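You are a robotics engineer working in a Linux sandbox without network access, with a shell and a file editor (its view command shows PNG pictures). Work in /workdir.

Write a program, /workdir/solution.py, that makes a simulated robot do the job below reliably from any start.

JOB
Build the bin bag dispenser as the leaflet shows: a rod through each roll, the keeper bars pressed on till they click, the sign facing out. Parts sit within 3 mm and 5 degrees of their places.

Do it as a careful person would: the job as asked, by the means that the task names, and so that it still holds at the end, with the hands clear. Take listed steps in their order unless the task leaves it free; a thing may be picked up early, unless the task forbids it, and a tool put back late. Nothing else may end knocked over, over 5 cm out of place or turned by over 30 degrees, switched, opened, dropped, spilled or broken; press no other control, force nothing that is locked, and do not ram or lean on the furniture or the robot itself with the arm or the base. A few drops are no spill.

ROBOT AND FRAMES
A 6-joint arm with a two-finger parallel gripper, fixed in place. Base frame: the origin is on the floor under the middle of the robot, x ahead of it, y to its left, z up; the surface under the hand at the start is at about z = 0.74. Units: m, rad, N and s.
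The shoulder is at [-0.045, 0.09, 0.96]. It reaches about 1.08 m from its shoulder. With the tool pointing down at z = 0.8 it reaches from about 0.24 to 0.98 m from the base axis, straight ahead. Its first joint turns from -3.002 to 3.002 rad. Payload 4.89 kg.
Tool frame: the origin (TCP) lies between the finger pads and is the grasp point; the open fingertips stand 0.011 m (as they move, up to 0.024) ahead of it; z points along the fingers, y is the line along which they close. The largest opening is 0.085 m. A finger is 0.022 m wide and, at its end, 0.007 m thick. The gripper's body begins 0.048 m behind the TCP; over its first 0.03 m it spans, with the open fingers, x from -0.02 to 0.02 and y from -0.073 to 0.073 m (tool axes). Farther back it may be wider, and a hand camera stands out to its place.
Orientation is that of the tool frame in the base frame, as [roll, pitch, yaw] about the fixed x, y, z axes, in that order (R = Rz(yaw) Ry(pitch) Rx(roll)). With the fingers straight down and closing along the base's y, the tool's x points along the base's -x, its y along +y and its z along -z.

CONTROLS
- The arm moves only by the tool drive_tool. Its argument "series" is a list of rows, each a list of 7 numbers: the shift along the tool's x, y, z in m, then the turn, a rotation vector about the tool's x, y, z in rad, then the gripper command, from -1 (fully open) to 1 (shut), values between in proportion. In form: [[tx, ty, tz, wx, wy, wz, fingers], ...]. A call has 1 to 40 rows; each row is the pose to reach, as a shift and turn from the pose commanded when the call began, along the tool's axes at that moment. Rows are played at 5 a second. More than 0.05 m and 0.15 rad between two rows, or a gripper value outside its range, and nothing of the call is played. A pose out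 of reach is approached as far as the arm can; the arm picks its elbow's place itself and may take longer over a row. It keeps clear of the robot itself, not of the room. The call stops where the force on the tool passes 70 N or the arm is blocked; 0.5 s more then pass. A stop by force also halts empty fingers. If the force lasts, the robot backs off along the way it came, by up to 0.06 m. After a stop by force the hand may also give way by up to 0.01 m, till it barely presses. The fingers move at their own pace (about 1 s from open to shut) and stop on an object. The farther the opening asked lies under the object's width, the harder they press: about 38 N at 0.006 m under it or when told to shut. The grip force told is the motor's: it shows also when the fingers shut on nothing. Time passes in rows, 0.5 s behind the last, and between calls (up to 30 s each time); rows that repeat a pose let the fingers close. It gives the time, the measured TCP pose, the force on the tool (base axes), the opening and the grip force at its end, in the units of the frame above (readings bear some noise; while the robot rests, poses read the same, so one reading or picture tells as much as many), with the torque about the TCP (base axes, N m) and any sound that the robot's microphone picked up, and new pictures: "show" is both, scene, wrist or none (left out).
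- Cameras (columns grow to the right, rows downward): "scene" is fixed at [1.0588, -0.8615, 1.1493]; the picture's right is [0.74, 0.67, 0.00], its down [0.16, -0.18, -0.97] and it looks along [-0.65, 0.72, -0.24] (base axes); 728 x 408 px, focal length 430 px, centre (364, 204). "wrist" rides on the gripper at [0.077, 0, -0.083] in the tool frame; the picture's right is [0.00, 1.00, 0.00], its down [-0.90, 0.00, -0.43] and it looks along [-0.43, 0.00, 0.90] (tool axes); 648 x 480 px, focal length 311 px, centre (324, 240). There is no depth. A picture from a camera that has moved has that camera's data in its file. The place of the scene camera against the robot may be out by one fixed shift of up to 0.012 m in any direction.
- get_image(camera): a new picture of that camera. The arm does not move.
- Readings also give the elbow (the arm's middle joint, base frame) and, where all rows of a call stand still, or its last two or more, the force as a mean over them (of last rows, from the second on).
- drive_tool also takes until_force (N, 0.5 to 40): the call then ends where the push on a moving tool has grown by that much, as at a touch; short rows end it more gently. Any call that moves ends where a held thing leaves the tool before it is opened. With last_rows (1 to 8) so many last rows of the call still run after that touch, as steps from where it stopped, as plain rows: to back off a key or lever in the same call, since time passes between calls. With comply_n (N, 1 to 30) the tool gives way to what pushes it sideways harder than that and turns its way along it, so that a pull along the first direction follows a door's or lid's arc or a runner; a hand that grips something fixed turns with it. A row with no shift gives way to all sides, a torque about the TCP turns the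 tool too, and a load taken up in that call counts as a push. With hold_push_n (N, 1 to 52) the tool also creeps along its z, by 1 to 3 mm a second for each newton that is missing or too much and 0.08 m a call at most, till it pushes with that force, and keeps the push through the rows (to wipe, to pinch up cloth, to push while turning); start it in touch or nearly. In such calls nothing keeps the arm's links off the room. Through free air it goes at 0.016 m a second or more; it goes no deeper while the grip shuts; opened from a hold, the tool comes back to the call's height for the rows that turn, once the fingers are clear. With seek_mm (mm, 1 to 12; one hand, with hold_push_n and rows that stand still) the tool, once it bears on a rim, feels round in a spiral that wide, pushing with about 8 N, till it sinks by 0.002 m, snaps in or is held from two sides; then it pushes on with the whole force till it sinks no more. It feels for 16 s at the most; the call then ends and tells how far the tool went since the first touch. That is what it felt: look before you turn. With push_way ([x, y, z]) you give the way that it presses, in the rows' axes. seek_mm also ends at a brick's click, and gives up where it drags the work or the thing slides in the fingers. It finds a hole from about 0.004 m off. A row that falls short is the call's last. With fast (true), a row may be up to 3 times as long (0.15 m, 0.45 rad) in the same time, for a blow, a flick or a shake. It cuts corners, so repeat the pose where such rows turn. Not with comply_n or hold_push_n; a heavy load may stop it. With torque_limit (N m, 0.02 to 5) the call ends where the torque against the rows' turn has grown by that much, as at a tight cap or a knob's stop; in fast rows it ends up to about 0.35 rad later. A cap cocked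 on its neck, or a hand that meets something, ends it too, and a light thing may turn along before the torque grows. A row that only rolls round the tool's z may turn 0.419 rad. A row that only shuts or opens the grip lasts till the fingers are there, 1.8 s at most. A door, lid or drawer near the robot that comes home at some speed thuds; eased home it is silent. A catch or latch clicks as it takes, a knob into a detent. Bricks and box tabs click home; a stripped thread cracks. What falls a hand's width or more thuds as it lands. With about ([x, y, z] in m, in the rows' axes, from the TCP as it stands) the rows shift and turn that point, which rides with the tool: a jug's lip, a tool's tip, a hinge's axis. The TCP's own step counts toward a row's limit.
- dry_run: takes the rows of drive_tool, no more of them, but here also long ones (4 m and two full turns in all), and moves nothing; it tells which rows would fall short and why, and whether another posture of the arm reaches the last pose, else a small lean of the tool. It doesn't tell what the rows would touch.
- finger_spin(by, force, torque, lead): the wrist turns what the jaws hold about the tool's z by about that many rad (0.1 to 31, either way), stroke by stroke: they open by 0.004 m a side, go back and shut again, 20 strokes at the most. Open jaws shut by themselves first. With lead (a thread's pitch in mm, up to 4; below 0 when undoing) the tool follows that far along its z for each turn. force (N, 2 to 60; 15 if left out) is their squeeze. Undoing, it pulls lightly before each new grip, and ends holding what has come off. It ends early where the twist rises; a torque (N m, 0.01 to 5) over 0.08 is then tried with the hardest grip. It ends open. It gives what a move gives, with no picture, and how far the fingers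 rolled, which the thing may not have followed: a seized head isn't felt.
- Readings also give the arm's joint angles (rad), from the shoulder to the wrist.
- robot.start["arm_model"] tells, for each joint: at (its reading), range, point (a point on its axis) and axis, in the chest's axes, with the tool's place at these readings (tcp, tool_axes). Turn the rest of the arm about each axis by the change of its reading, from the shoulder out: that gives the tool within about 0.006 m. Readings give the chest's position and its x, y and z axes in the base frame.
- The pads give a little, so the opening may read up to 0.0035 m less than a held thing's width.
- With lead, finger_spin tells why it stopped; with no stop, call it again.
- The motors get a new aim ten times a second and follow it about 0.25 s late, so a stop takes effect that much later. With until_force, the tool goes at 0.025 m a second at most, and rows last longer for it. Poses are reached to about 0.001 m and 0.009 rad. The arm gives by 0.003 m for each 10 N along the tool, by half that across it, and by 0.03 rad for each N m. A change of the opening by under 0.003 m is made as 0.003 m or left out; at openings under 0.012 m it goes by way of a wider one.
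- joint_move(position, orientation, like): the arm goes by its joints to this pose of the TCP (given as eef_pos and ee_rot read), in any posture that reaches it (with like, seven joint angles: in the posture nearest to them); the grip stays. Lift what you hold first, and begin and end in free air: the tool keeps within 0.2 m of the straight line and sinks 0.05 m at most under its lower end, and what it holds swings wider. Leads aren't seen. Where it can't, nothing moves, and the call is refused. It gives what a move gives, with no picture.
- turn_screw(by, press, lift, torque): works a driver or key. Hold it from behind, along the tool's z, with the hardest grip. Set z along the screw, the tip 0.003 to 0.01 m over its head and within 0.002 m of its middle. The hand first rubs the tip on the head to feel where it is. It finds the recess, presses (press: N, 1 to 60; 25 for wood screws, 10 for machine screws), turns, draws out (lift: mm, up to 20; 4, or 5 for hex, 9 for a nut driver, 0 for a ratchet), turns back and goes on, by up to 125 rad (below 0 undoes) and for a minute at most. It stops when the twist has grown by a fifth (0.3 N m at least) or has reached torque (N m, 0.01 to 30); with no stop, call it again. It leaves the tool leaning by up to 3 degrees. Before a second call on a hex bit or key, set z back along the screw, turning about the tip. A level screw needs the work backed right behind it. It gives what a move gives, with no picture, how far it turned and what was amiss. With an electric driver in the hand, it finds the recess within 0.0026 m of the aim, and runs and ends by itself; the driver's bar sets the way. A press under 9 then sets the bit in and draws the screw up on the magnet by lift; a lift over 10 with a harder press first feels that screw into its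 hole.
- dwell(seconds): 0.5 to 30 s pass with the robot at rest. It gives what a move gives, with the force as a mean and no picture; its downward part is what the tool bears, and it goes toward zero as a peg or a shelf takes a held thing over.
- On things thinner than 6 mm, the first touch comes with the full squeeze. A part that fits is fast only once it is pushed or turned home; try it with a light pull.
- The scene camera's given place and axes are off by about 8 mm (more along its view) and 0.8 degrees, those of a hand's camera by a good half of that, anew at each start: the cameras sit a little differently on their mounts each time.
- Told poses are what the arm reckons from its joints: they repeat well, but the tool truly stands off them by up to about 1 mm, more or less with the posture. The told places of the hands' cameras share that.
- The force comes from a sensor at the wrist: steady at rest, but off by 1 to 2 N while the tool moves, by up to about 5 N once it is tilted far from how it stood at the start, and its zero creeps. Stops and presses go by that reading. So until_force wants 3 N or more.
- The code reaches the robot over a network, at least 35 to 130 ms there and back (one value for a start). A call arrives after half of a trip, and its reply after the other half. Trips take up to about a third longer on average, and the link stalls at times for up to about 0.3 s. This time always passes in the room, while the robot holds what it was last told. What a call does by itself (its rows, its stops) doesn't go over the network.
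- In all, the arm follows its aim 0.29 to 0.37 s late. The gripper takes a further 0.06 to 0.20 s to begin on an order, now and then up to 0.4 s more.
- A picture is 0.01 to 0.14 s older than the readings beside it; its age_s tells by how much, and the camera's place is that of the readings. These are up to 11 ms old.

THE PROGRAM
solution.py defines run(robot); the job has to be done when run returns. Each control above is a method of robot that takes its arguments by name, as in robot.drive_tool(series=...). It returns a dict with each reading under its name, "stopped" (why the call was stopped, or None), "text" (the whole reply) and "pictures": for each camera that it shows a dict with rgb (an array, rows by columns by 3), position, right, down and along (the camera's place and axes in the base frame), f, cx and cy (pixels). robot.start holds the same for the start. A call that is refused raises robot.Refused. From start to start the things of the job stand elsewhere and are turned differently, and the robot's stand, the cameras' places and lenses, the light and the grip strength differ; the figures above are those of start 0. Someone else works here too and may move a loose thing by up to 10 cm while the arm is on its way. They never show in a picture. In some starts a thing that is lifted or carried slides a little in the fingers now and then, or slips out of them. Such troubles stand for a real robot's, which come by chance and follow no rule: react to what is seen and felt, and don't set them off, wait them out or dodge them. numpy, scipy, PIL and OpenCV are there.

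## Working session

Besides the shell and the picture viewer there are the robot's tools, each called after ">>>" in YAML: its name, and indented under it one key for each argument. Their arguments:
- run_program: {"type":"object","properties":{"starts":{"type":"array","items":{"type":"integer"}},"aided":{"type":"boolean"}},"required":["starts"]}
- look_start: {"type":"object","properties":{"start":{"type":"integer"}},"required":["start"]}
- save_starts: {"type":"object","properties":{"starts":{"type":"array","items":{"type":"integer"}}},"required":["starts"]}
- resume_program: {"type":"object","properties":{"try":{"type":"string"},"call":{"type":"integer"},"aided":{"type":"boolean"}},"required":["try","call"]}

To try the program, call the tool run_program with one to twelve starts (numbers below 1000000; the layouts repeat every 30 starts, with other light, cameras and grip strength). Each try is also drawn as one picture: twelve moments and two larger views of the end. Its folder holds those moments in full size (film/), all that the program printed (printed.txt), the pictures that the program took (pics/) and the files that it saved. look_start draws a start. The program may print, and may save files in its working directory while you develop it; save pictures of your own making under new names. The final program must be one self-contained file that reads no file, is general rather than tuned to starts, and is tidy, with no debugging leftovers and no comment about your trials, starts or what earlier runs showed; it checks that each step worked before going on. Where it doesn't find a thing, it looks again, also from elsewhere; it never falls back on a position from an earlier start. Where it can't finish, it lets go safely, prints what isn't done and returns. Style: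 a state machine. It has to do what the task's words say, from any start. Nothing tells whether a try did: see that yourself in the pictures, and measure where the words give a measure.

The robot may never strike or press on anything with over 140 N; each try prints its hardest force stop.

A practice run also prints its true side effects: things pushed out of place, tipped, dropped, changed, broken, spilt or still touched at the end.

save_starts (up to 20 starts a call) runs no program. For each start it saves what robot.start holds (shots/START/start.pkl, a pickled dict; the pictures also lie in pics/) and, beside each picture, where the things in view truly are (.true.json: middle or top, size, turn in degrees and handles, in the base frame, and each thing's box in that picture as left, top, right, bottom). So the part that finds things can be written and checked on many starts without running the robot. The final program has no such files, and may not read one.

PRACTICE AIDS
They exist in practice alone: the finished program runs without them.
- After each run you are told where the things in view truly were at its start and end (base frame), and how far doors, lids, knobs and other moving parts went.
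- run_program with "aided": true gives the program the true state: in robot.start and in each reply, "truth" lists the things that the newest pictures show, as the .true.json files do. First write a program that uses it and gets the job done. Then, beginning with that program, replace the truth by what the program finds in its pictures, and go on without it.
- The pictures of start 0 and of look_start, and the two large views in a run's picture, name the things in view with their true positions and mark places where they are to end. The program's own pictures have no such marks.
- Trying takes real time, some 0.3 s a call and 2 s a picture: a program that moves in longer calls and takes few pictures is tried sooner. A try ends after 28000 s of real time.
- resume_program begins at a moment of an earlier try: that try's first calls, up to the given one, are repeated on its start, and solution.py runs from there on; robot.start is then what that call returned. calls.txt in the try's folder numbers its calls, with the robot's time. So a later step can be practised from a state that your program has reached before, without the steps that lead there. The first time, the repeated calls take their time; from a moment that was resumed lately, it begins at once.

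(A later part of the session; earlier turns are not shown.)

```bash
cd /workdir && grep -h VERDICT runs/035_*/log.txt | cut -c1-170; ALL=1 dev/lg 35_133 24 44 | head -30; dev/lg 35_133 45 150 | head -60
```

```text
VERDICT 11 side 0.6, side 1.1, rod 0.8(-0.3), black 1.6(0.2), rod 1.0(0.4), green 0.9(0.9), rod 1.8(1.4), blue 1.0(0.4), colour 0.9, keeper 0.6, keeper 1.1
VERDICT 11 side 0.6, side 1.1, rod 1.4(-0.7), black 1.4(-0.7), rod 1.0(-0.6), green 0.4(0.3), rod 0.7(-0.3), blue 1.0(-0.6), colour 0.5, keeper 0.6, keeper 1.1
VERDICT 11 side 0.3, side 0.2, rod 1.6(-1.4), black 0.9(-0.8), rod 1.4(-1.3), green 0.6(0.0), rod 0.4(-0.1), blue 1.4(-1.3), colour 0.2, keeper 0.3, keeper 0.2
VERDICT 11 side 1.3, side 0.7, rod 1.6(0.0), black 0.2(-0.1), rod 1.3(-0.5), green 0.7(0.4), rod 1.3(-1.0), blue 2.3(-1.1), colour 1.0, keeper 0.7, keeper 1.3
VERDICT 11 side 0.9, side 1.5, rod 0.2(0.0), black 1.2(0.0), rod 0.0(0.0), green 0.1(-0.0), rod 1.1(0.7), blue 1.4(0.0), colour 0.6, keeper 0.9, keeper 1.5
VERDICT 11 side 805.0, side 263.6, rod 185.4(71.0), black 396.2(55.4), rod 147.8(66.0), green 327.5(-21.5), rod 112.5(60.4), blue 306.0(168.1), colour 171.2, keeper 354.2
VERDICT 11 side 0.3, side 0.3, rod 0.1(0.0), black 1.2(0.0), rod 2.2(-2.1), green 0.9(-0.7), rod 1.4(1.4), blue 1.0(0.7), colour 0.9, keeper 0.3, keeper 0.3
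VERDICT 11 side 1.7, side 0.6, rod 0.9(0.4), black 1.0(0.1), rod 2.0(-1.4), green 1.2(-1.1), rod 1.7(-1.3), blue 0.1(-0.0), colour 1.8, keeper 1.7, keeper 0.6
    .25 t=74.4 18r  [0.6686, 0.3482, 1.0254] F[-0.7, -0.6, -0.1] o=0.085
  seen#26 plate rack True 92/64/85 err [0.1, 0.3, 0.6] tilt 0
  seen#26 side plate True 68/100/92 err [0.5, 0.5, 0.6] tilt 0
    .27 t=77.1 7r  [0.5892, 0.2928, 0.8755] F[0.3, -0.3, 0.2] o=0.0222
  one#28 plate rack True [0.8, 0.77, 0.89] err [-0.2, 0.7, 0.6] tilt 0
    .29 t=79.0 4r  [0.5896, 0.2931, 0.8451] F[-0.2, -0.3, 0.1] o=0.0222
    .30 t=81.3 8r 7 [0.5905, 0.2934, 0.8155] F[-0.7, -0.9, 0.2] o=0.0222
    .31 t=82.9 1r  [0.5904, 0.2936, 0.8154] F[-0.6, -0.2, 0.4] o=0.0059
    .32 t=84.2 3r  [0.5898, 0.2934, 0.8447] F[0.0, -0.6, -1.5] o=0.0059
    .33 t=85.7 4r  [0.5894, 0.2936, 0.8756] F[-0.3, -0.3, -1.5] o=0.0059
  load#34 side plate 100/83/85 [-35.6, 0.1, 35.7] pitch -0.2 slope 0.1 err [-0.2, 0.5, 0.9] tilt 0
    .35 t=90.0 23r  [0.5487, 0.4975, 1.0199] F[-0.2, -0.2, 0.5] o=0.0 STOP stopped in row 18: the held thing left the tool; the command
!! the part has slipped out of the fingers
    .36 t=91.2 1r  [0.5489, 0.4973, 1.0194] F[-0.6, -0.6, 0.7] o=0.0101
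    .37 t=97.0 25r  [0.4528, 0.5831, 1.0683] F[2.1, -2.3, -0.2] o=0.085
    .39 t=100.6 14r  [0.4567, 0.4573, 1.0692] F[-0.5, 1.1, 0.0] o=0.085
    .41 t=104.2 14r  [0.5827, 0.4513, 1.0683] F[-1.9, 1.5, 0.1] o=0.085
    .43 t=112.4 36r  [0.5478, 0.5424, 1.0683] F[0.6, -2.5, 0.1] o=0.085
  fallen#44 side plate True heap [0.584 0.466 0.768] [-1. -0.  0.] err [-0.8, -0.3, 0.4] tilt 90
== PLATE 44 t 112.4 cpu 53
  seen#48 side plate True 67/34/96 err [-2.5, -0.9, 0.9] tilt 90
  grip side plate [-0.01   0.046  0.033] [ 0.26 -0.5  -0.83] cpu 55
  one#50 side plate True [0.68, 0.63, 0.99] err [-2.4, 0.9, -0.2] tilt 90
    .52 t=134.2 8r 7 [0.5613, 0.5068, 0.7798] F[1.2, -4.0, 1.0] o=0.0792
  load#56 side plate 84/67/97 [-32.6, 0.0, 36.8] pitch -33.9 slope -0.2 err [-0.9, -0.9, -1.4] tilt 90
  load#58 side plate 96/75/95 [-32.7, 0.3, 36.9] pitch -34.0 slope 89.5 err [-0.2, -0.1, 0.3] tilt 90
  one#58 base False [1.0, 0.0, 0.82] err [0.2, -0.7, 0.6] tilt 0
  gone ['rod rest']
!! no longer in its place: rod rest
  find#69 rod rest True 50/46/67 [0.358 0.636 0.752]
== PLATE 69 t 174.3 cpu 63
  load#71 side plate 92/75/97 [-32.4, 0.2, 37.0] pitch -34.2 slope 89.8 err [0.3, -0.5, 0.3] tilt 90
  one#71 base False [1.0, 0.0, 0.95] err [0.2, -0.7, 0.6] tilt 0
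  gone ['rod rest']
!! no longer in its place: rod rest
    .75 t=197.6 20r 4 [0.561, 0.5091, 0.7802] F[1.4, -4.0, 1.5] o=0.0659 TOUCH 20
  find#87 rod rest True 50/47/68 [0.358 0.636 0.752]
  fallen#95 side plate True heap [0.584 0.467 0.767] [-1. -0. -0.] err [-0.3, -1.1, 0.5] tilt 90
== PLATE 95 t 242.2 cpu 73
  seen#99 side plate True 66/31/97 err [-2.6, -1.5, 0.9] tilt 90
  grip side plate [-0.01   0.044  0.033] [ 0.19 -0.39 -0.9 ] cpu 74
  one#101 side plate True [0.68, 0.6, 0.98] err [-2.6, 0.5, -0.4] tilt 90
    .103 t=262.9 8r 7 [0.5615, 0.5063, 0.7799] F[1.2, -3.6, 0.0] o=0.0792
  load#107 side plate 100/81/99 [-35.6, 0.3, 30.1] pitch -25.2 slope -0.1 err [-0.9, -1.2, -0.1] tilt 90
    .108 t=273.1 31r  [0.4297, 0.4028, 1.0892] F[-0.7, -5.1, -0.6] o=0.0203 heard:thud STOP stopped in row 22: the held thing left the tool; the command
!! the part has slipped out of the fingers
  fallen#117 side plate False heap [0.441 0.387 0.77 ] [-0.23  0.88 -0.41] err [87.9, 99.0, 186.0] tilt 0
  fallen#125 side plate False heap [0.441 0.387 0.77 ] [-0.23  0.88 -0.41] err [87.9, 99.0, 186.0] tilt 0
  fallen#141 side plate False heap [0.441 0.387 0.77 ] [-0.23  0.88 -0.41] err [87.9, 99.0, 186.0] tilt 0
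== PLATE 141 t 352.4 cpu 106
!! the side plate has not been found
  fallen#149 side plate False heap [0.441 0.387 0.77 ] [-0.23  0.88 -0.41] err [87.9, 99.0, 186.0] tilt 0
```

```bash
cd /workdir; wc -l src/*.py; ls runs | tail -12; cat src/h_job.py
```

```text
   106 src/a_geom.py
   298 src/b_shapes.py
   608 src/c_vision.py
   170 src/d_arm.py
   233 src/e_bench.py
   182 src/f_pilot.py
   322 src/g_worker.py
   727 src/h_job.py
  2646 total
034_start137
034_start138
034_start139
034_start141
035_start123
035_start125
035_start128
035_start129
035_start131
035_start133
035_start134
035_start147


# ---------------------------------------------------------------- the job

class State(Enum):
    SURVEY = "find the parts"
    PLATE = "stand a side plate in its channel"
    LAY = "lay a roll in the rack"
    THREAD = "thread a rod into the roll"
    CENTRE = "push the rod through the roll"
    HANG = "hang the roll in its notches"
    TRIM = "centre the hung roll and its rod"
    KEEPER = "press a keeper bar on"
    SIGN = "stand the sign in its slot"
    SLIDE = "slide a part into the open"
    TIP = "tip a keeper bar onto its groove"
    UPEND = "stand a fallen part on its end"
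    SHELVE = "put the sign back in the rack"
    INSPECT = "check the dispenser"
    RECOVER = "get clear and look again"
    END = "end"


class Job(Worker):
    """The state machine. Each state does one step, checks it, and returns the state that follows."""

    ATTEMPTS = 12
    NUDGES = (0, 0), (0, 0), (0.0018, 0), (-0.0018, 0), (0, 0.0018), (0, -0.0018)

    def __init__(self, robot):
        super().__init__(robot)
        self.done = self.bench.done
        self.surveyed = False
        self.setback = None      # the latest one
        self.kept = None         # a part that has stayed in the hand through one setback

    def run(self):
        handlers = {State.SURVEY: self.survey, State.PLATE: self.fit_plate, State.LAY: self.lay_roll,
                    State.THREAD: self.thread_rod, State.CENTRE: self.centre_rod, State.HANG: self.hang_roll,
                    State.TRIM: self.trim_roll, State.KEEPER: self.press_keeper, State.SIGN: self.fit_sign,
                    State.SLIDE: self.slide_clear, State.TIP: self.tip_keeper, State.UPEND: self.upend,
                    State.SHELVE: self.shelve, State.INSPECT: self.inspect, State.RECOVER: self.recover}
        visits, state = Counter(), self.next_state()
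        while state is not State.END:
            step = state, len(self.done)
            visits[step] += 1
            if visits[step] > self.ATTEMPTS * (2 if state is State.RECOVER else 1):
                break
            try:
                state = handlers[state]()
            except (Setback, ArithmeticError, ValueError, cv2.error) as setback:
                print(f"Setback while trying to {state.value}: {setback}.")
                self.setback = setback
                state = State.SLIDE if isinstance(setback, HemmedIn) else State.RECOVER
        self.finish()

    def next_state(self):
        """The leaflet's first step that is not done."""
        bench = self.bench
        if not self.surveyed:
            return State.SURVEY
        if self.first_open(bench.plates):
            return State.PLATE
        if roll := self.first_open(bench.rolls):
            rod = self.rod_in(roll)
            if rod and roll.carrier is bench.base:
                return State.TRIM
            if rod and abs(rod.local.p[1]) < 0.002 and not rod.tumbled:
                return State.HANG
            if roll.carrier is not bench.rack or abs(roll.local.p[1]) > 0.045 and not self.pilot.load:
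                return State.LAY
            return State.CENTRE if rod else State.THREAD
        if self.first_open(bench.keepers):
            return State.KEEPER
        return State.INSPECT if bench.sign in self.done else State.SIGN

    def first_open(self, parts):
        return next((part for part in parts if part not in self.done), None)

    def rod_in(self, roll):
        return next((rod for rod in self.bench.rods if rod.carrier is roll and not rod.lost), None)

    # ------------------------------------------------------------ survey

    def survey(self):
        bench, pilot = self.bench, self.pilot
        for azimuths, middle, reach in ((FAN, FAN_MIDDLE, FAN_REACH), (WIDE_FAN, (0.15, 0.0), 1.0)):
            shots = self.scan(azimuths)
            pilot.camera.learn_grey([picture for picture, _ in shots])
            bench.front = front_edge(self.views(shots))
            if bench.find(self.views(shots), bench.base, middle, reach, slack=3.0):
                self.calibrate(shots)
                views = self.views(shots)
                for thing in bench.parts:
                    if thing.lost or thing is bench.base:
                        bench.find(views, thing, middle, reach)
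                bench.calibrate(views, WIDE[1:], View.of_fingers(shots, pilot.camera))
            if not any(thing.lost for thing in bench.parts if thing is not bench.leaflet):
                self.surveyed = True
                return self.next_state()
        raise Setback("not seen: " + ", ".join(thing.name for thing in bench.parts if thing.lost))

    def calibrate(self, shots):
        """Adds pictures of the base from several sides, and finds from them how the camera sits on its mount."""
        bench, pilot, found = self.bench, self.pilot, self.bench.base.pose
        centre = bench.base.centre
        poses = [pilot.aimed_at(centre, distance, heading_of(centre) + swing, lean)
                 for swing, distance, lean in ((1.5, 0.40, 0.0), (0.0, 0.38, 0.25), (-1.5, 0.40, -0.25), (-2.5, 0.42, -0.1))]
        shots += self.shots_from([pose.at_height(max(pose.p[2], TABLE_Z + 0.3)) for pose in poses])
        views = self.views(shots)
        for fingers in (View.of_fingers(shots, pilot.camera), None):
            bench.calibrate(views, (20, 14, 11) + WIDE, fingers)
            if sum(bench.borne_out([view], bench.base) for view in views[-4:]) >= 3:
                pilot.camera.mask_margin = 3
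                return
            pilot.camera.error, bench.base.pose = Pose(), found
        raise Setback("the pictures of the base do not agree")

    # ------------------------------------------------------------ side plates, keeper bars and the sign

    def free_channels(self):
        taken = [np.sign(plate.local.p[0]) for plate in self.bench.plates if plate in self.done]
        return [side * CHANNEL_X for side in BOTH_WAYS if side not in taken]

    def bare_plate(self):
        bench = self.bench
        return next(p for p in bench.plates if not any(k.carrier is p for k in bench.keepers if k in self.done))

    def places(self, part):
        """The (cost, pose) pairs of where a flat part may end."""
        base = self.bench.base.pose
        if part is self.bench.sign:
            return [(0, base @ flat(0, SIGN_SLOT_Y, FLOOR, math.pi / 2))]
        if part in self.bench.plates:
            poses = [base @ flat(x, 0, FLOOR) for x in self.free_channels()]
        else:
            plate = self.bare_plate().pose
            poses = [Pose(plate @ (0, 0, PLATE_H - KEEPER_SKIRT), upright(plate).R)]
        return [(0, turned_round(pose, way)) for pose, way in product(poses, BOTH_WAYS)]

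    def edge_grip(self, part, places):
        """The least trouble with which a flat part goes from its upper edge to one of the places, and that grip."""
        aside, depth = {"side plate": (0.036, 0.022), "keeper bar": (0.036, 0.0115), "sign": (0.0, 0.013)}[part.name]
        top, grips = part.pose @ Pose((0, 0, part.shape.hi[2])), []
        for way, lean, end in product(BOTH_WAYS, np.arange(-4, 5) * 0.15, (-1, 1)[:1 + bool(aside)]):
            pose = straddle(top, end * way * aside, depth - 0.008 * abs(lean), part.width, way, lean)
            cost = 3 * max(abs(lean), math.acos(np.clip(-pose.R[2, 2], -1, 1))) + 3 * (end > 0)
            grips.append((cost, Grip(pose, part.width + 0.016)))
        return self.best_grip(part, grips, lambda in_hand: self.choose_place(in_hand, places, part.width + 0.01, [part])[0])

    def fetch_flat(self, part):
        """Takes a flat part by its upper edge; tells whether it can be had so."""
        if self.pilot.load:
            return abs(part.local.R[1, 0]) > 0.9 and part.local.R[2, 2] < 0
        if part is self.bench.sign:
            if abs(part.pose.R[2, 0]) > 0.4:
                return False
            self.read_sign()
        elif part in self.bench.keepers and part.tumbled:
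            self.read_keeper(part)
        else:
            self.locate(part)
        _, grip = self.edge_grip(part, self.places(part))
        if grip:
            self.take(part, grip)
        return grip is not None

    def insert(self, holder, places, entry, force):
        """Pushes the held part down into or onto its holder, which it enters by `entry`."""
        arm, part = self.arm, self.pilot.load
        opening, heights = self.spanned(part) + 0.01, (entry + 0.1, entry + 0.012)
        tight = part is self.bench.sign and holder is self.bench.base
        for across, along in self.NUDGES:
            place = self.bring(holder, places, opening, heights) @ part.local
            aim = place.moved(across * place.R[:, 0] + along * np.cross(UP, place.R[:, 0]))
            if not tight:
                arm.move(raised(aim @ part.local.inv(), entry + 0.004))
            if not tight or self.hook_in(aim, entry):
                arm.sounds.clear()
                arm.feel(raised(aim @ part.local.inv(), -0.01 - 0.0003 * force), force, 0.0025)
                if self.clicked() or self.is_down(place, entry):
                    self.let_go(holder, opening, place)
                    return
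            arm.move(raised(arm.aim, entry + 0.003), 0.008)
            heights = heights[-1:]
        raise Setback(f"the {part.name} does not go home")

    def hook_in(self, place, entry):
        """Dips a corner of the held sign into its slot, feels for the floor and the slot's end, and lowers the rest.

        Tells whether both were felt, and then takes from them how the sign sits in the fingers.
        """
        arm, sign = self.arm, self.bench.sign
        side = -math.copysign(1, sign.local.R[0, 1])
        corner = Pose((0, side * SIGN_HALF, 0))

        def dipped(inset, height, dip=0.12):
            return place @ corner @ Pose((across, -side * inset, height), turn((-side * dip, 0, 0))) @ (sign.local @ corner).inv()

        def reached():
            return ((place @ corner).inv() @ arm.aim @ sign.local @ corner).p * (1, -side, 1)

        rim = entry
        for across in vec(0, 1, -1, 2, -2, 0) * 0.0008:
            arm.move(dipped(0.008, entry + 0.012), 0.01)
            if arm.feel(dipped(0.008, -0.006), 4, 0.002):
                return False
            if (floor := reached()[2]) < rim - 0.005:
                break
            rim = max(rim, floor)
        else:
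            return False
        arm.move(dipped(0.008, floor + 0.002), rest=0)
        if arm.feel(dipped(-0.008, floor + 0.002), 3.5, 0.0008):
            return False
        end = reached()[1] - 0.0006
        arm.feel(dipped(end, floor + 0.002, 0), 8, 0.0015)
        sign.local = dipped(end, floor, 0).inv() @ place
        return True

    def is_down(self, place, entry):
        """Tells whether the held part has sunk to its place, both by the hand's height and as it is seen."""
        part = self.pilot.load
        view = self.pilot.look()
        middle = (part.centre - place @ part.shape.middle)[2]
        self.measure_load(view)
        return middle < 0.36 * entry and (part.pose @ part.shape.corners - place @ part.shape.corners)[:, 2].max() < 0.55 * entry

    def clicked(self):
        return any(word in sound for sound in self.arm.sounds for word in ("snap", "click"))

    def seated(self, part):
        """Looks at a flat part on the base from the side, and tells whether all of it is in the nearest of its places."""
        bench = self.bench
        face = self.near_face(part) if part in bench.plates else -part.pose.R[:, 0]
        view, before = self.locate(part, heading_of(-face), 0.3, face), part.local
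        fit([view], bench.scene, [Freedom(part, SUNK, Pose(part.centre, part.pose.R))], WIDE)
        if part.local.p[2] < FLOOR - 0.001:
            part.local = before
        corners = part.pose @ part.shape.corners
        off, place = min(((np.abs(corners - place @ part.shape.corners).max(), place) for _, place in self.places(part)),
                         key=lambda entry: entry[0])
        if off < 0.0035 and bench.borne_out([view], part):
            part.pose = place
            self.done.add(part)
        return part in self.done

    def fit_plate(self):
        base, plate = self.bench.base, self.first_open(self.bench.plates)
        if plate.carrier is not base or not self.seated(plate):
            if not self.fetch_flat(plate):
                return State.UPEND
            self.insert(base, lambda: self.places(plate), CHANNEL_TOP - FLOOR, 14)
        return self.next_state()

    def press_keeper(self):
        keeper, plate = self.first_open(self.bench.keepers), self.bare_plate()
        if not self.pilot.load:
            self.locate(self.bench.base)
        if not self.fetch_flat(keeper):
            return State.TIP
        self.insert(plate, lambda: self.places(keeper), KEEPER_SKIRT, 30)
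        for along in (0, 0.07, -0.07):
            if not self.clicked():
                self.push_down(keeper, along, 35)
        if not self.clicked():
            raise Setback("the keeper bar did not click")
        self.done.add(keeper)
        return self.next_state()

    def read_keeper(self, keeper):
        """Locates a keeper bar that has tumbled, and finds which way up it is.

        Its underside has the dark groove, its sides a faint seam, and its top is plain.
        """
        def line(pose, unseen):
            keeper.pose = pose
            lines = [view.groove(keeper, self.bench.scene) for view in views]
            return max((depth for depth in lines if depth is not None), default=unseen)

        across = upright(keeper.pose)
        views = [self.locate(keeper, across.yaw, 0.26, way * across.R[:, 0]) for way in BOTH_WAYS]
        poses = [keeper.flipped(0, quarter * math.pi / 2, 0) for quarter in range(4)]
        merits = [line(pose, 0.15) - line(poses[k - 2], 0.0) + 0.015 * pose.R[2, 2] for k, pose in enumerate(poses)]
        keeper.pose = poses[np.argmax(merits)]

    def push_down(self, part, along, force):
        """Presses on the top of a part with the shut fingertips."""
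        top = part.pose @ Pose((0, 0, part.shape.hi[2]))
        _, pose = cheapest([(0, straddle(top, along, 0, 0, way)) for way in BOTH_WAYS],
                           lambda pose: self.pilot.trouble([pose, raised(pose, 0.03)], 0, [part]))
        if pose is None:
            raise Setback(f"there is no room to press on the {part.name}")
        self.pilot.travel(self.above(pose, 0.03), 0.0)
        self.arm.move(raised(pose, 0.012))
        self.arm.feel(raised(pose, -0.006 - 0.0003 * force), force, 0.0025)
        self.withdraw()

    def fit_sign(self):
        base, sign = self.bench.base, self.bench.sign
< truncated lines 323-450 >
...        choices = (0, 0.2, -0.2, 0.4, -0.4), (0, 0.35, -0.35), (0,), (depth,)
            if roll.carrier is self.bench.astray:
                choices = ((0, 0.4, -0.4, 0.8, -0.8), (0, 0.35, -0.35, 0.7, -0.7, 1.0, -1.0),
                           (0, 0.035, -0.035, 0.068, -0.068), (depth, 0.004, -0.002))
            return [(3 * abs(lean) + 3 * abs(tilt) + 30 * abs(along) + 300 * (depth - reach),
                     Grip(straddle(upright(roll.pose), along, reach, roll.width, way, lean, tilt), opening))
                    for way, lean, tilt, along, reach in product(BOTH_WAYS, *choices)]
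        frame = Pose(roll.centre, STANDING.R)
        return [(3 * abs(lean - 0.72) + 0.3 * (way < 0) + 40 * (0.032 - below),
                 Grip(straddle(frame, below - ROLL_HALF, 0.014, roll.width, way, way * lean, tilt), opening))
                for way, lean, below, tilt in product(BOTH_WAYS, (0.6, 0.72, 0.85, 1.0), (0.032, 0.022),
                                                      np.radians(np.arange(0, 360, 10)))]

    @staticmethod
    def towards_hand(in_hand):
        """A round part's pose in the hand, turned about its own axis so that its z axis is on the hand's side."""
        return upright(in_hand, -UP)

    def fetch_roll(self, roll, places, openings, depth):
        """Takes a roll with a grip that suits the places; `openings` are those for taking it and for letting go."""
        @lru_cache(None)
        def onward(key):
            in_hand = Pose(key[:3], np.reshape(key[3:], (3, 3)))
            return self.choose_place(in_hand, places(), openings[1], self.bench.group(roll))[0]

        def key_of(in_hand):
            pose = self.towards_hand(in_hand)
            return tuple(np.r_[pose.p, pose.R.ravel()].round(3) + 0.0)

        self.take(roll, self.choose_grip(roll, self.roll_grips(roll, openings[0], depth), lambda p: onward(key_of(p))))

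    def lay_roll(self):
        bench, arm, roll = self.bench, self.arm, self.first_open(self.bench.rolls)

        def cradled(shift):
            return bench.rack.pose @ flat(-RACK_PITCH / 2, shift, CRADLE_Z)

        def places():
            return [(2 * abs(tilt) + costs[shift], turned_round(tilted(cradled(shift), tilt), way))
                    for way, tilt, shift in product(BOTH_WAYS, (0, 0.25, -0.25, 0.5, -0.5), costs)]

        costs = {shift: 30 * abs(shift) + min(self.choose_hold(roll, cradled(shift))[0], 20)
                 for shift in (0, 0.02, -0.02, 0.035, -0.035)}
        if not self.pilot.load:
            self.locate(roll, distance=0.4)
            self.fetch_roll(roll, places, (0.07, 0.062), 0.012)
        roll.local = self.towards_hand(roll.local)
        goal = self.bring(bench.rack, places, 0.062, (0.14,))
        self.pilot.travel(self.above(goal, 0.035))
        arm.feel(raised(goal, -0.008), 4.5)
        self.pilot.track()
        lying = bench.rack.pose.inv() @ roll.pose
        self.let_go(bench.rack, 0.062, turned_round(cradled(lying.p[1]), lying.R[1, 1]))
        self.locate(roll)
        return self.next_state()

    @staticmethod
    def stroke_length(in_hand):
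        """How far a rod that is held so goes into a roll before the fingers come near that."""
        return ROD_HALF + in_hand.p[0] / in_hand.R[0, 1] - 0.019

    def choose_stroke(self, lying, in_hand, ignore):
        """The side and tilt from which the held rod goes best into a roll that is lying at this pose.

        Returns the trouble and a frame in the roll's mouth whose y axis points into the bore.
        """
        def trouble(mouth):
            poses = [mouth @ Pose((0, depth - ROD_HALF, 0)) @ in_hand.inv()
                     for depth in np.linspace(-0.02, self.stroke_length(in_hand), 4)]
            return self.pilot.trouble(poses + [raised(poses[0], 0.04), raised(poses[-1], 0.03)], 0.02, ignore)

        mouths = []
        for way in BOTH_WAYS:
            mouth = turned_round(upright(lying), way) @ Pose((0, -ROLL_HALF, 0))
            might_tip = abs((self.bench.rack.pose.inv() @ mouth.p)[1]) > 0.108
            risk = 5 * might_tip + self.bench.over_edge(mouth @ (0, -ROD_HALF, 0))
            mouths += [(risk + 1.5 * abs(tilt), tilted(mouth, tilt)) for tilt in np.radians(np.arange(-70, 71, 10))]
        return cheapest(mouths, trouble)

    def choose_hold(self, roll, lying):
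        """The trouble of threading such a roll, and how far behind the rod's middle and at what lean to hold it then.

        The hand leans so that its camera sees the bore.
        """
        def trouble(hold):
            in_hand = straddle(Pose(), -hold[0], 0.008, 2 * ROD_R, 1, hold[1]).inv()
            return self.choose_stroke(lying, in_hand, self.bench.group(roll))[0]

        return cheapest([(60 * (0.036 - behind) + 5 * (0.52 - lean), (behind, lean))
                         for behind, lean in product((0.036, 0.021), (0.52, 0.44))], trouble)

    def fetch_rod(self, roll):
        bench = self.bench
        rods = [rod for rod in bench.rods if rod.known and not rod.threaded]
        rods.sort(key=lambda rod: rod.carrier is not bench.astray)
        if not rods:
            raise Setback("there is no rod to be had")
        self.locate(bench.root(rods[0]))
        behind, lean = self.choose_hold(roll, roll.pose)[1] or (0.021, 0.44)

        def trouble(choice):
            rod, grip = choice
            return self.pilot.trouble([raised(grip.pose, height) for height in (0, 0.03, HOVER)], grip.opening, [rod])

        choices = [(2 * abs(tilt) + 250 * (0.01 - depth) + 6 * (depth < 0.004),
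                    (rod, Grip(straddle(upright(rod.pose), -way * behind, depth, rod.width, way, lean, tilt), 0.022)))
                   for rod, way, depth, tilt in product(rods, BOTH_WAYS, (0.01, 0.008, 0.006, 0.004, 0.002),
                                                        (0, 0.12, -0.12, 0.35, -0.35, 0.6, -0.6))
                   if bench.root(rod) is bench.root(rods[0])]
        _, choice = cheapest(choices, trouble)
        if choice is None:
            raise HemmedIn(rods[0], [(cost, grip) for cost, (rod, grip) in choices if rod is rods[0]])
        self.take(*choice)

    def thread_rod(self):
        bench, arm, roll = self.bench, self.arm, self.first_open(self.bench.rolls)
        if not self.pilot.load:
            self.fetch_rod(roll)
        rod = self.pilot.load
        rod.local = self.towards_hand(turned_round(rod.local, -rod.local.R[0, 1]))
        self.locate(roll)
        _, mouth = self.choose_stroke(roll.pose, rod.local, [roll, rod])
        if mouth is None:
            raise Setback("there is no room to thread the rod")

        def inside(depth):
            return mouth @ Pose((0, depth - ROD_HALF, 0)) @ rod.local.inv()

        self.pilot.travel(inside(-0.02))
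        for depth in (-0.014, -0.008):
            arm.move(inside(depth))
            view = self.look()
            self.measure_load(view)
        if evidence([view], bench.scene, roll).colour < 0.4:
            raise Setback(f"the {roll.name} is not in front of the rod")
        arm.move(inside(-0.005))
        rod.berths[1:] = [(roll, roll.pose.inv() @ upright(Pose(roll.centre, mouth.R)) @ Pose((0, 0, -ROLL_SAG)))]
        for depth in (0.025, 0.06):
            if not arm.feel(inside(depth), 6) or self.pushed_along(roll, (depth - 0.004) * mouth.R[:, 1]):
                arm.move(inside(-0.02), 0.01)
                raise Setback("the rod missed the bore")
        depth = self.stroke_length(rod.local)
        goal = inside(depth)
        arm.feel(goal, 8)
        rod.put_on(roll, upright(mouth).moved(arm.aim.p - goal.p) @ Pose((0, depth - ROD_HALF, -ROLL_SAG)))
        rod.tumbled = False
        arm.grip(0.022)
        self.withdraw()
        return self.next_state()

    def pushed_along(self, roll, shift):
        """Tells whether a new view shows the roll shifted by so much, rather than where it was."""
        pushed = self.pilot.look().favour(roll, self.bench.scene, roll.pose.moved(shift)) > 0.7
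        roll.pose = roll.pose.moved(pushed * shift)
        return pushed

    def centre_rod(self):
        """Pushes the rod to the middle of its roll; from both ends if it is not known how far it sticks out."""
        roll = self.first_open(self.bench.rolls)
        rod = self.rod_in(roll)
        first, pushed = math.copysign(1, rod.local.p[1]), None
        self.locate(roll)
        for side in (first, -first)[:1 + rod.tumbled]:
            if self.push_rod(rod, upright(turned_round(roll.pose, side)) @ Pose((0, 0, -ROLL_SAG))):
                pushed = rod.pose
                self.locate(roll)
                rod.pose = pushed
            elif side * rod.local.p[1] > 0.012:
                raise Setback("there is no room to push the rod")
        rod.tumbled = False
        return self.next_state() if pushed else State.HANG

    def push_rod(self, rod, centred):
        """Pushes a rod, with the edge of the shut fingers, till its end towards +y is no farther out than at this pose.

        Tells whether there was room for that.
        """
        arm, pilot = self.arm, self.pilot

        def touching(offset, way, tilt):
            return straddle(centred, ROD_HALF + FINGER_HALF + offset, 0.012, 0, way, 0, tilt)

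        def trouble(stroke):
            start = touching(*stroke)
            return pilot.trouble([start, raised(start, 0.04), touching(0, *stroke[1:])], 0, [rod])

        out = max((centred.inv() @ rod.centre)[1], 0)
        margins = (0.06, 0.04, 0.025, 0.012) if rod.tumbled else (0.025, 0.012) if out > 0.005 else (0.012, 0.007)
        _, stroke = cheapest([(2 * abs(tilt) + (way < 0) - 100 * margin, (out + margin, way, tilt))
                              for margin, way, tilt in product(margins, BOTH_WAYS, (0, 0.3, -0.3, 0.6, -0.6))], trouble)
        if stroke is None:
            return False
        pilot.travel(self.above(touching(*stroke), 0.04), 0.0)
        if not arm.feel(touching(*stroke), 4):
            rod.pose, rod.tumbled = centred @ Pose((0, stroke[0], 0)), True
            raise Setback("the rod sticks out farther than was thought")
        free = arm.feel(touching(0, *stroke[1:]), 8)
        rod.pose = centred @ Pose((0, (centred.inv() @ arm.pose.p)[1] - ROD_HALF - FINGER_HALF, 0))
        arm.move(arm.aim.moved(0.008 * centred.R[:, 1]), rest=0)
        self.withdraw()
        if not free:
            raise Setback("the rod does not slide")
        return True

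    def hung(self, roll):
        """The pose of a roll that hangs in its place."""
        return self.bench.base.pose @ flat(0, NOTCH_PITCH * (1 - self.bench.rolls.index(roll)), ROD_Z - ROLL_SAG, math.pi / 2)

    def hang_roll(self):
        bench, arm, roll = self.bench, self.arm, self.first_open(self.bench.rolls)
        rod = self.rod_in(roll)

        def places():
            return [(0, turned_round(self.hung(roll), way)) for way in BOTH_WAYS]

        if not self.pilot.load:
            self.locate(roll)
            self.fetch_roll(roll, places, (0.062, 0.058), 0.009)
        roll.local, rod.pose = self.towards_hand(roll.local), rod.pose
        clear = PLATE_H - NOTCH_FLOOR + 2 * ROLL_SAG
        goal = self.bring(bench.base, places, 0.058, (clear + 0.1, clear + 0.04))
        arm.move(raised(goal, clear + 0.005))
        if not arm.feel(raised(goal, ROLL_SAG + 0.001), 5):
            raise Setback("the rod does not go into its notches")
        if arm.feel(raised(goal, -0.008), 4, 0.002):
            bench.lose(rod)
            raise Setback(f"there is no rod in the {roll.name}")
        place = goal @ roll.local
        self.let_go(bench.base, 0.058, place)
        rod.pose = place @ Pose((0, 0, ROLL_SAG))
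        self.done.discard(rod)
        return self.next_state()

    def trim_roll(self):
        """Evens the ends of a hung rod, and slides its roll along it if that is not in the middle then."""
        bench, roll = self.bench, self.first_open(self.bench.rolls)
        rod = self.rod_in(roll)
        if rod not in self.done:
            self.locate(bench.base)
            for side in BOTH_WAYS:
                self.push_rod(rod, turned_round(self.hung(roll), side) @ Pose((0, 0, ROLL_SAG)))
            self.done.add(rod)
        facing = bench.base.pose.yaw + math.pi / 2
        self.locate(roll, facing if abs(wrap(facing - heading_of(roll.centre))) < 2 else facing + math.pi)
        if abs(roll.local.p[0]) < 0.0014:
            self.done.add(roll)
        else:
            shift = -roll.local.p[0] * bench.base.pose.R[:, 0]
            self.grasp(roll, self.choose_grip(roll, self.roll_grips(roll, 0.06, 0.006), lambda in_hand: 0))
            lifted = raised(self.arm.aim, ROLL_SAG)
            self.arm.follow([lifted, lifted.moved(shift), lifted.moved(shift), self.arm.aim.moved(shift)])
            self.arm.grip(0.058)
            self.withdraw()
            roll.pose = roll.pose.moved(shift)
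        rod.pose = self.hung(roll) @ Pose((0, 0, ROLL_SAG))
        return self.next_state()

    # ------------------------------------------------------------ checking, recovering and ending

    def inspect(self):
        bench = self.bench
        views = [self.locate(bench.base, bench.base.pose.yaw + swing) for swing in (math.pi / 2, 0)]
        for part in self.done - set(bench.rods):
            if evidence(views, bench.scene, part, slack=3.0).sides < 0.4:
                self.done.discard(part)
        return State.END

    def recover(self):
        """Draws the hand back, sets down a part that it cannot go on with, and looks for what is lost."""
        bench, arm, load = self.bench, self.arm, self.pilot.load
        if load and not self.holds(load):
            self.pilot.track()
            bench.lose(load)
        if not self.pilot.load and arm.asked == 0:
            arm.grip(min(arm.opening + 0.01, Arm.FULL_OPENING))
        if arm.pose.p[2] < TABLE_Z + 0.18:
            self.withdraw()
        if self.pilot.load and (load is self.kept or not bench.confirm_held(self.pilot.look(), load)):
            self.put_back()
        self.kept = self.pilot.load
        for thing in bench.parts if self.surveyed else ():
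            if thing.lost and thing is not bench.leaflet:
                self.seek(thing)
        return self.next_state()

    def finish(self):
        """Leaves the hand empty, open and high up, and says what is not done."""
        bench, pilot = self.bench, self.pilot
        try:
            if pilot.load and self.holds(pilot.load):
                self.put_back()
            pilot.travel(pilot.kinematics.drawn_in(self.arm.aim.at_height(TABLE_Z + 0.35)), Arm.FULL_OPENING)
        except Setback as setback:
            print(f"The hand is not clear: {setback}.")
        missing = [part.name for part in (*bench.plates, *bench.rolls, *bench.keepers, bench.sign) if part not in self.done]
        print("Not done: " + ", ".join(missing) + "." if missing else "The dispenser is built.")


def run(robot):
    Job(robot).run()
```

```bash
cd /workdir; ALL=1 dev/lg 35_133 470 530 | cut -c1-220
```

```text
    .470 t=1378.3 37r  [0.047, -0.2764, 1.1964] F[-0.9, 1.5, -0.1] o=0.0846 out of reach:row 22 (row 22: the arm would meet the robot's body; short by 0.009 m 
!! the arm was held up on its way
    .471 t=1384.4 24r  [0.3558, 0.2258, 1.1279] F[1.2, -3.5, 0.0] o=0.0846
    .473 t=1389.8 21r  [0.3678, 0.0779, 1.1271] F[2.2, -1.0, 0.1] o=0.0846
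    .475 t=1392.3 8r  [0.2921, -0.0531, 1.1277] F[-0.4, 0.8, -0.3] o=0.0846
    .477 t=1401.7 38r  [0.379, 0.0506, 1.1267] F[-0.2, -1.2, -0.2] o=0.0846
  fallen#478 side plate False heap [0.287 0.039 0.829] [-0.35  0.26 -0.9 ] err [-401.0, 124.3, 137.2] tilt 0
    .479 t=1412.6 15r  [0.3015, 0.2528, 1.2326] F[2.1, -4.0, 0.2] o=0.085
    .481 t=1418.0 37r  [0.0472, -0.2768, 1.1961] F[-0.8, 1.6, -0.9] o=0.0846 out of reach:row 22 (row 22: the arm would meet the robot's body; short by 0.009 m 
!! the arm was held up on its way
    .482 t=1423.9 24r  [0.3556, 0.2256, 1.1277] F[1.5, -4.4, -0.5] o=0.085
    .484 t=1429.3 21r  [0.3679, 0.0783, 1.1273] F[2.2, -0.3, -0.1] o=0.0846
    .486 t=1431.7 8r  [0.2927, -0.0529, 1.1278] F[-0.1, 1.1, -0.1] o=0.0846
    .488 t=1441.1 38r  [0.3786, 0.0509, 1.1273] F[-0.3, -1.0, -0.5] o=0.0846
  fallen#489 side plate False heap [0.287 0.039 0.829] [-0.35  0.26 -0.9 ] err [-401.0, 124.3, 137.2] tilt 0
    .490 t=1453.1 15r  [0.3014, 0.2529, 1.2323] F[1.3, -3.8, 0.2] o=0.0846
    .492 t=1458.5 37r  [0.0475, -0.2762, 1.1961] F[-1.3, 1.6, 0.1] o=0.0846 out of reach:row 22 (row 22: the arm would meet the robot's body; short by 0.01 m a
!! the arm was held up on its way
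    .493 t=1464.4 24r  [0.3561, 0.2262, 1.1267] F[1.3, -3.3, 0.0] o=0.0846
    .495 t=1470.1 21r  [0.3687, 0.0787, 1.1264] F[1.6, -1.2, 0.8] o=0.0846
    .497 t=1472.5 8r  [0.2933, -0.0527, 1.1274] F[-0.3, 1.4, 0.1] o=0.0846
    .499 t=1481.7 38r  [0.3785, 0.0515, 1.1267] F[-0.2, -1.1, 0.3] o=0.0846
  fallen#500 side plate False heap [0.287 0.039 0.829] [-0.35  0.26 -0.9 ] err [-401.0, 124.3, 137.2] tilt 0
    .501 t=1491.6 15r  [0.3018, 0.2532, 1.232] F[1.6, -3.2, 0.0] o=0.0846
    .503 t=1497.0 37r  [0.0473, -0.2767, 1.196] F[-1.2, 1.1, -0.6] o=0.0846 out of reach:row 22 (row 22: the arm would meet the robot's body; short by 0.009 m 
!! the arm was held up on its way
    .504 t=1502.8 24r  [0.356, 0.2261, 1.127] F[2.2, -3.5, 0.3] o=0.0846
    .506 t=1508.3 21r  [0.3678, 0.078, 1.1271] F[2.0, -1.2, -0.3] o=0.0846
    .508 t=1510.8 8r  [0.2924, -0.0535, 1.1274] F[-0.9, 1.7, -0.3] o=0.0846
    .510 t=1520.0 38r  [0.3788, 0.051, 1.1272] F[-0.3, -0.5, -0.3] o=0.0846
  fallen#511 side plate False heap [0.287 0.039 0.829] [-0.35  0.26 -0.9 ] err [-401.0, 124.3, 137.2] tilt 0
    .512 t=1532.5 15r  [0.3014, 0.2529, 1.2329] F[1.4, -3.7, 0.3] o=0.0846
    .514 t=1537.9 37r  [0.0472, -0.2766, 1.1957] F[-1.4, 2.1, -0.2] o=0.0846 out of reach:row 22 (row 22: the arm would meet the robot's body; short by 0.009 m 
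!! the arm was held up on its way
    .515 t=1539.0 5r  [0.0471, -0.2766, 1.1901] F[-2.1, 1.7, -0.2] o=0.0846 out of reach:row 1 (row 1: the arm would meet the robot's body; short by 0.029 m an
!! the arm was held up on its way
VERDICT 11 side 805.0, side 263.6, rod 185.4(71.0), black 396.2(55.4), rod 147.8(66.0), green 327.5(-21.5), rod 112.5(60.4), blue 306.0(168.1), colour 171.2, keeper 354.2
```

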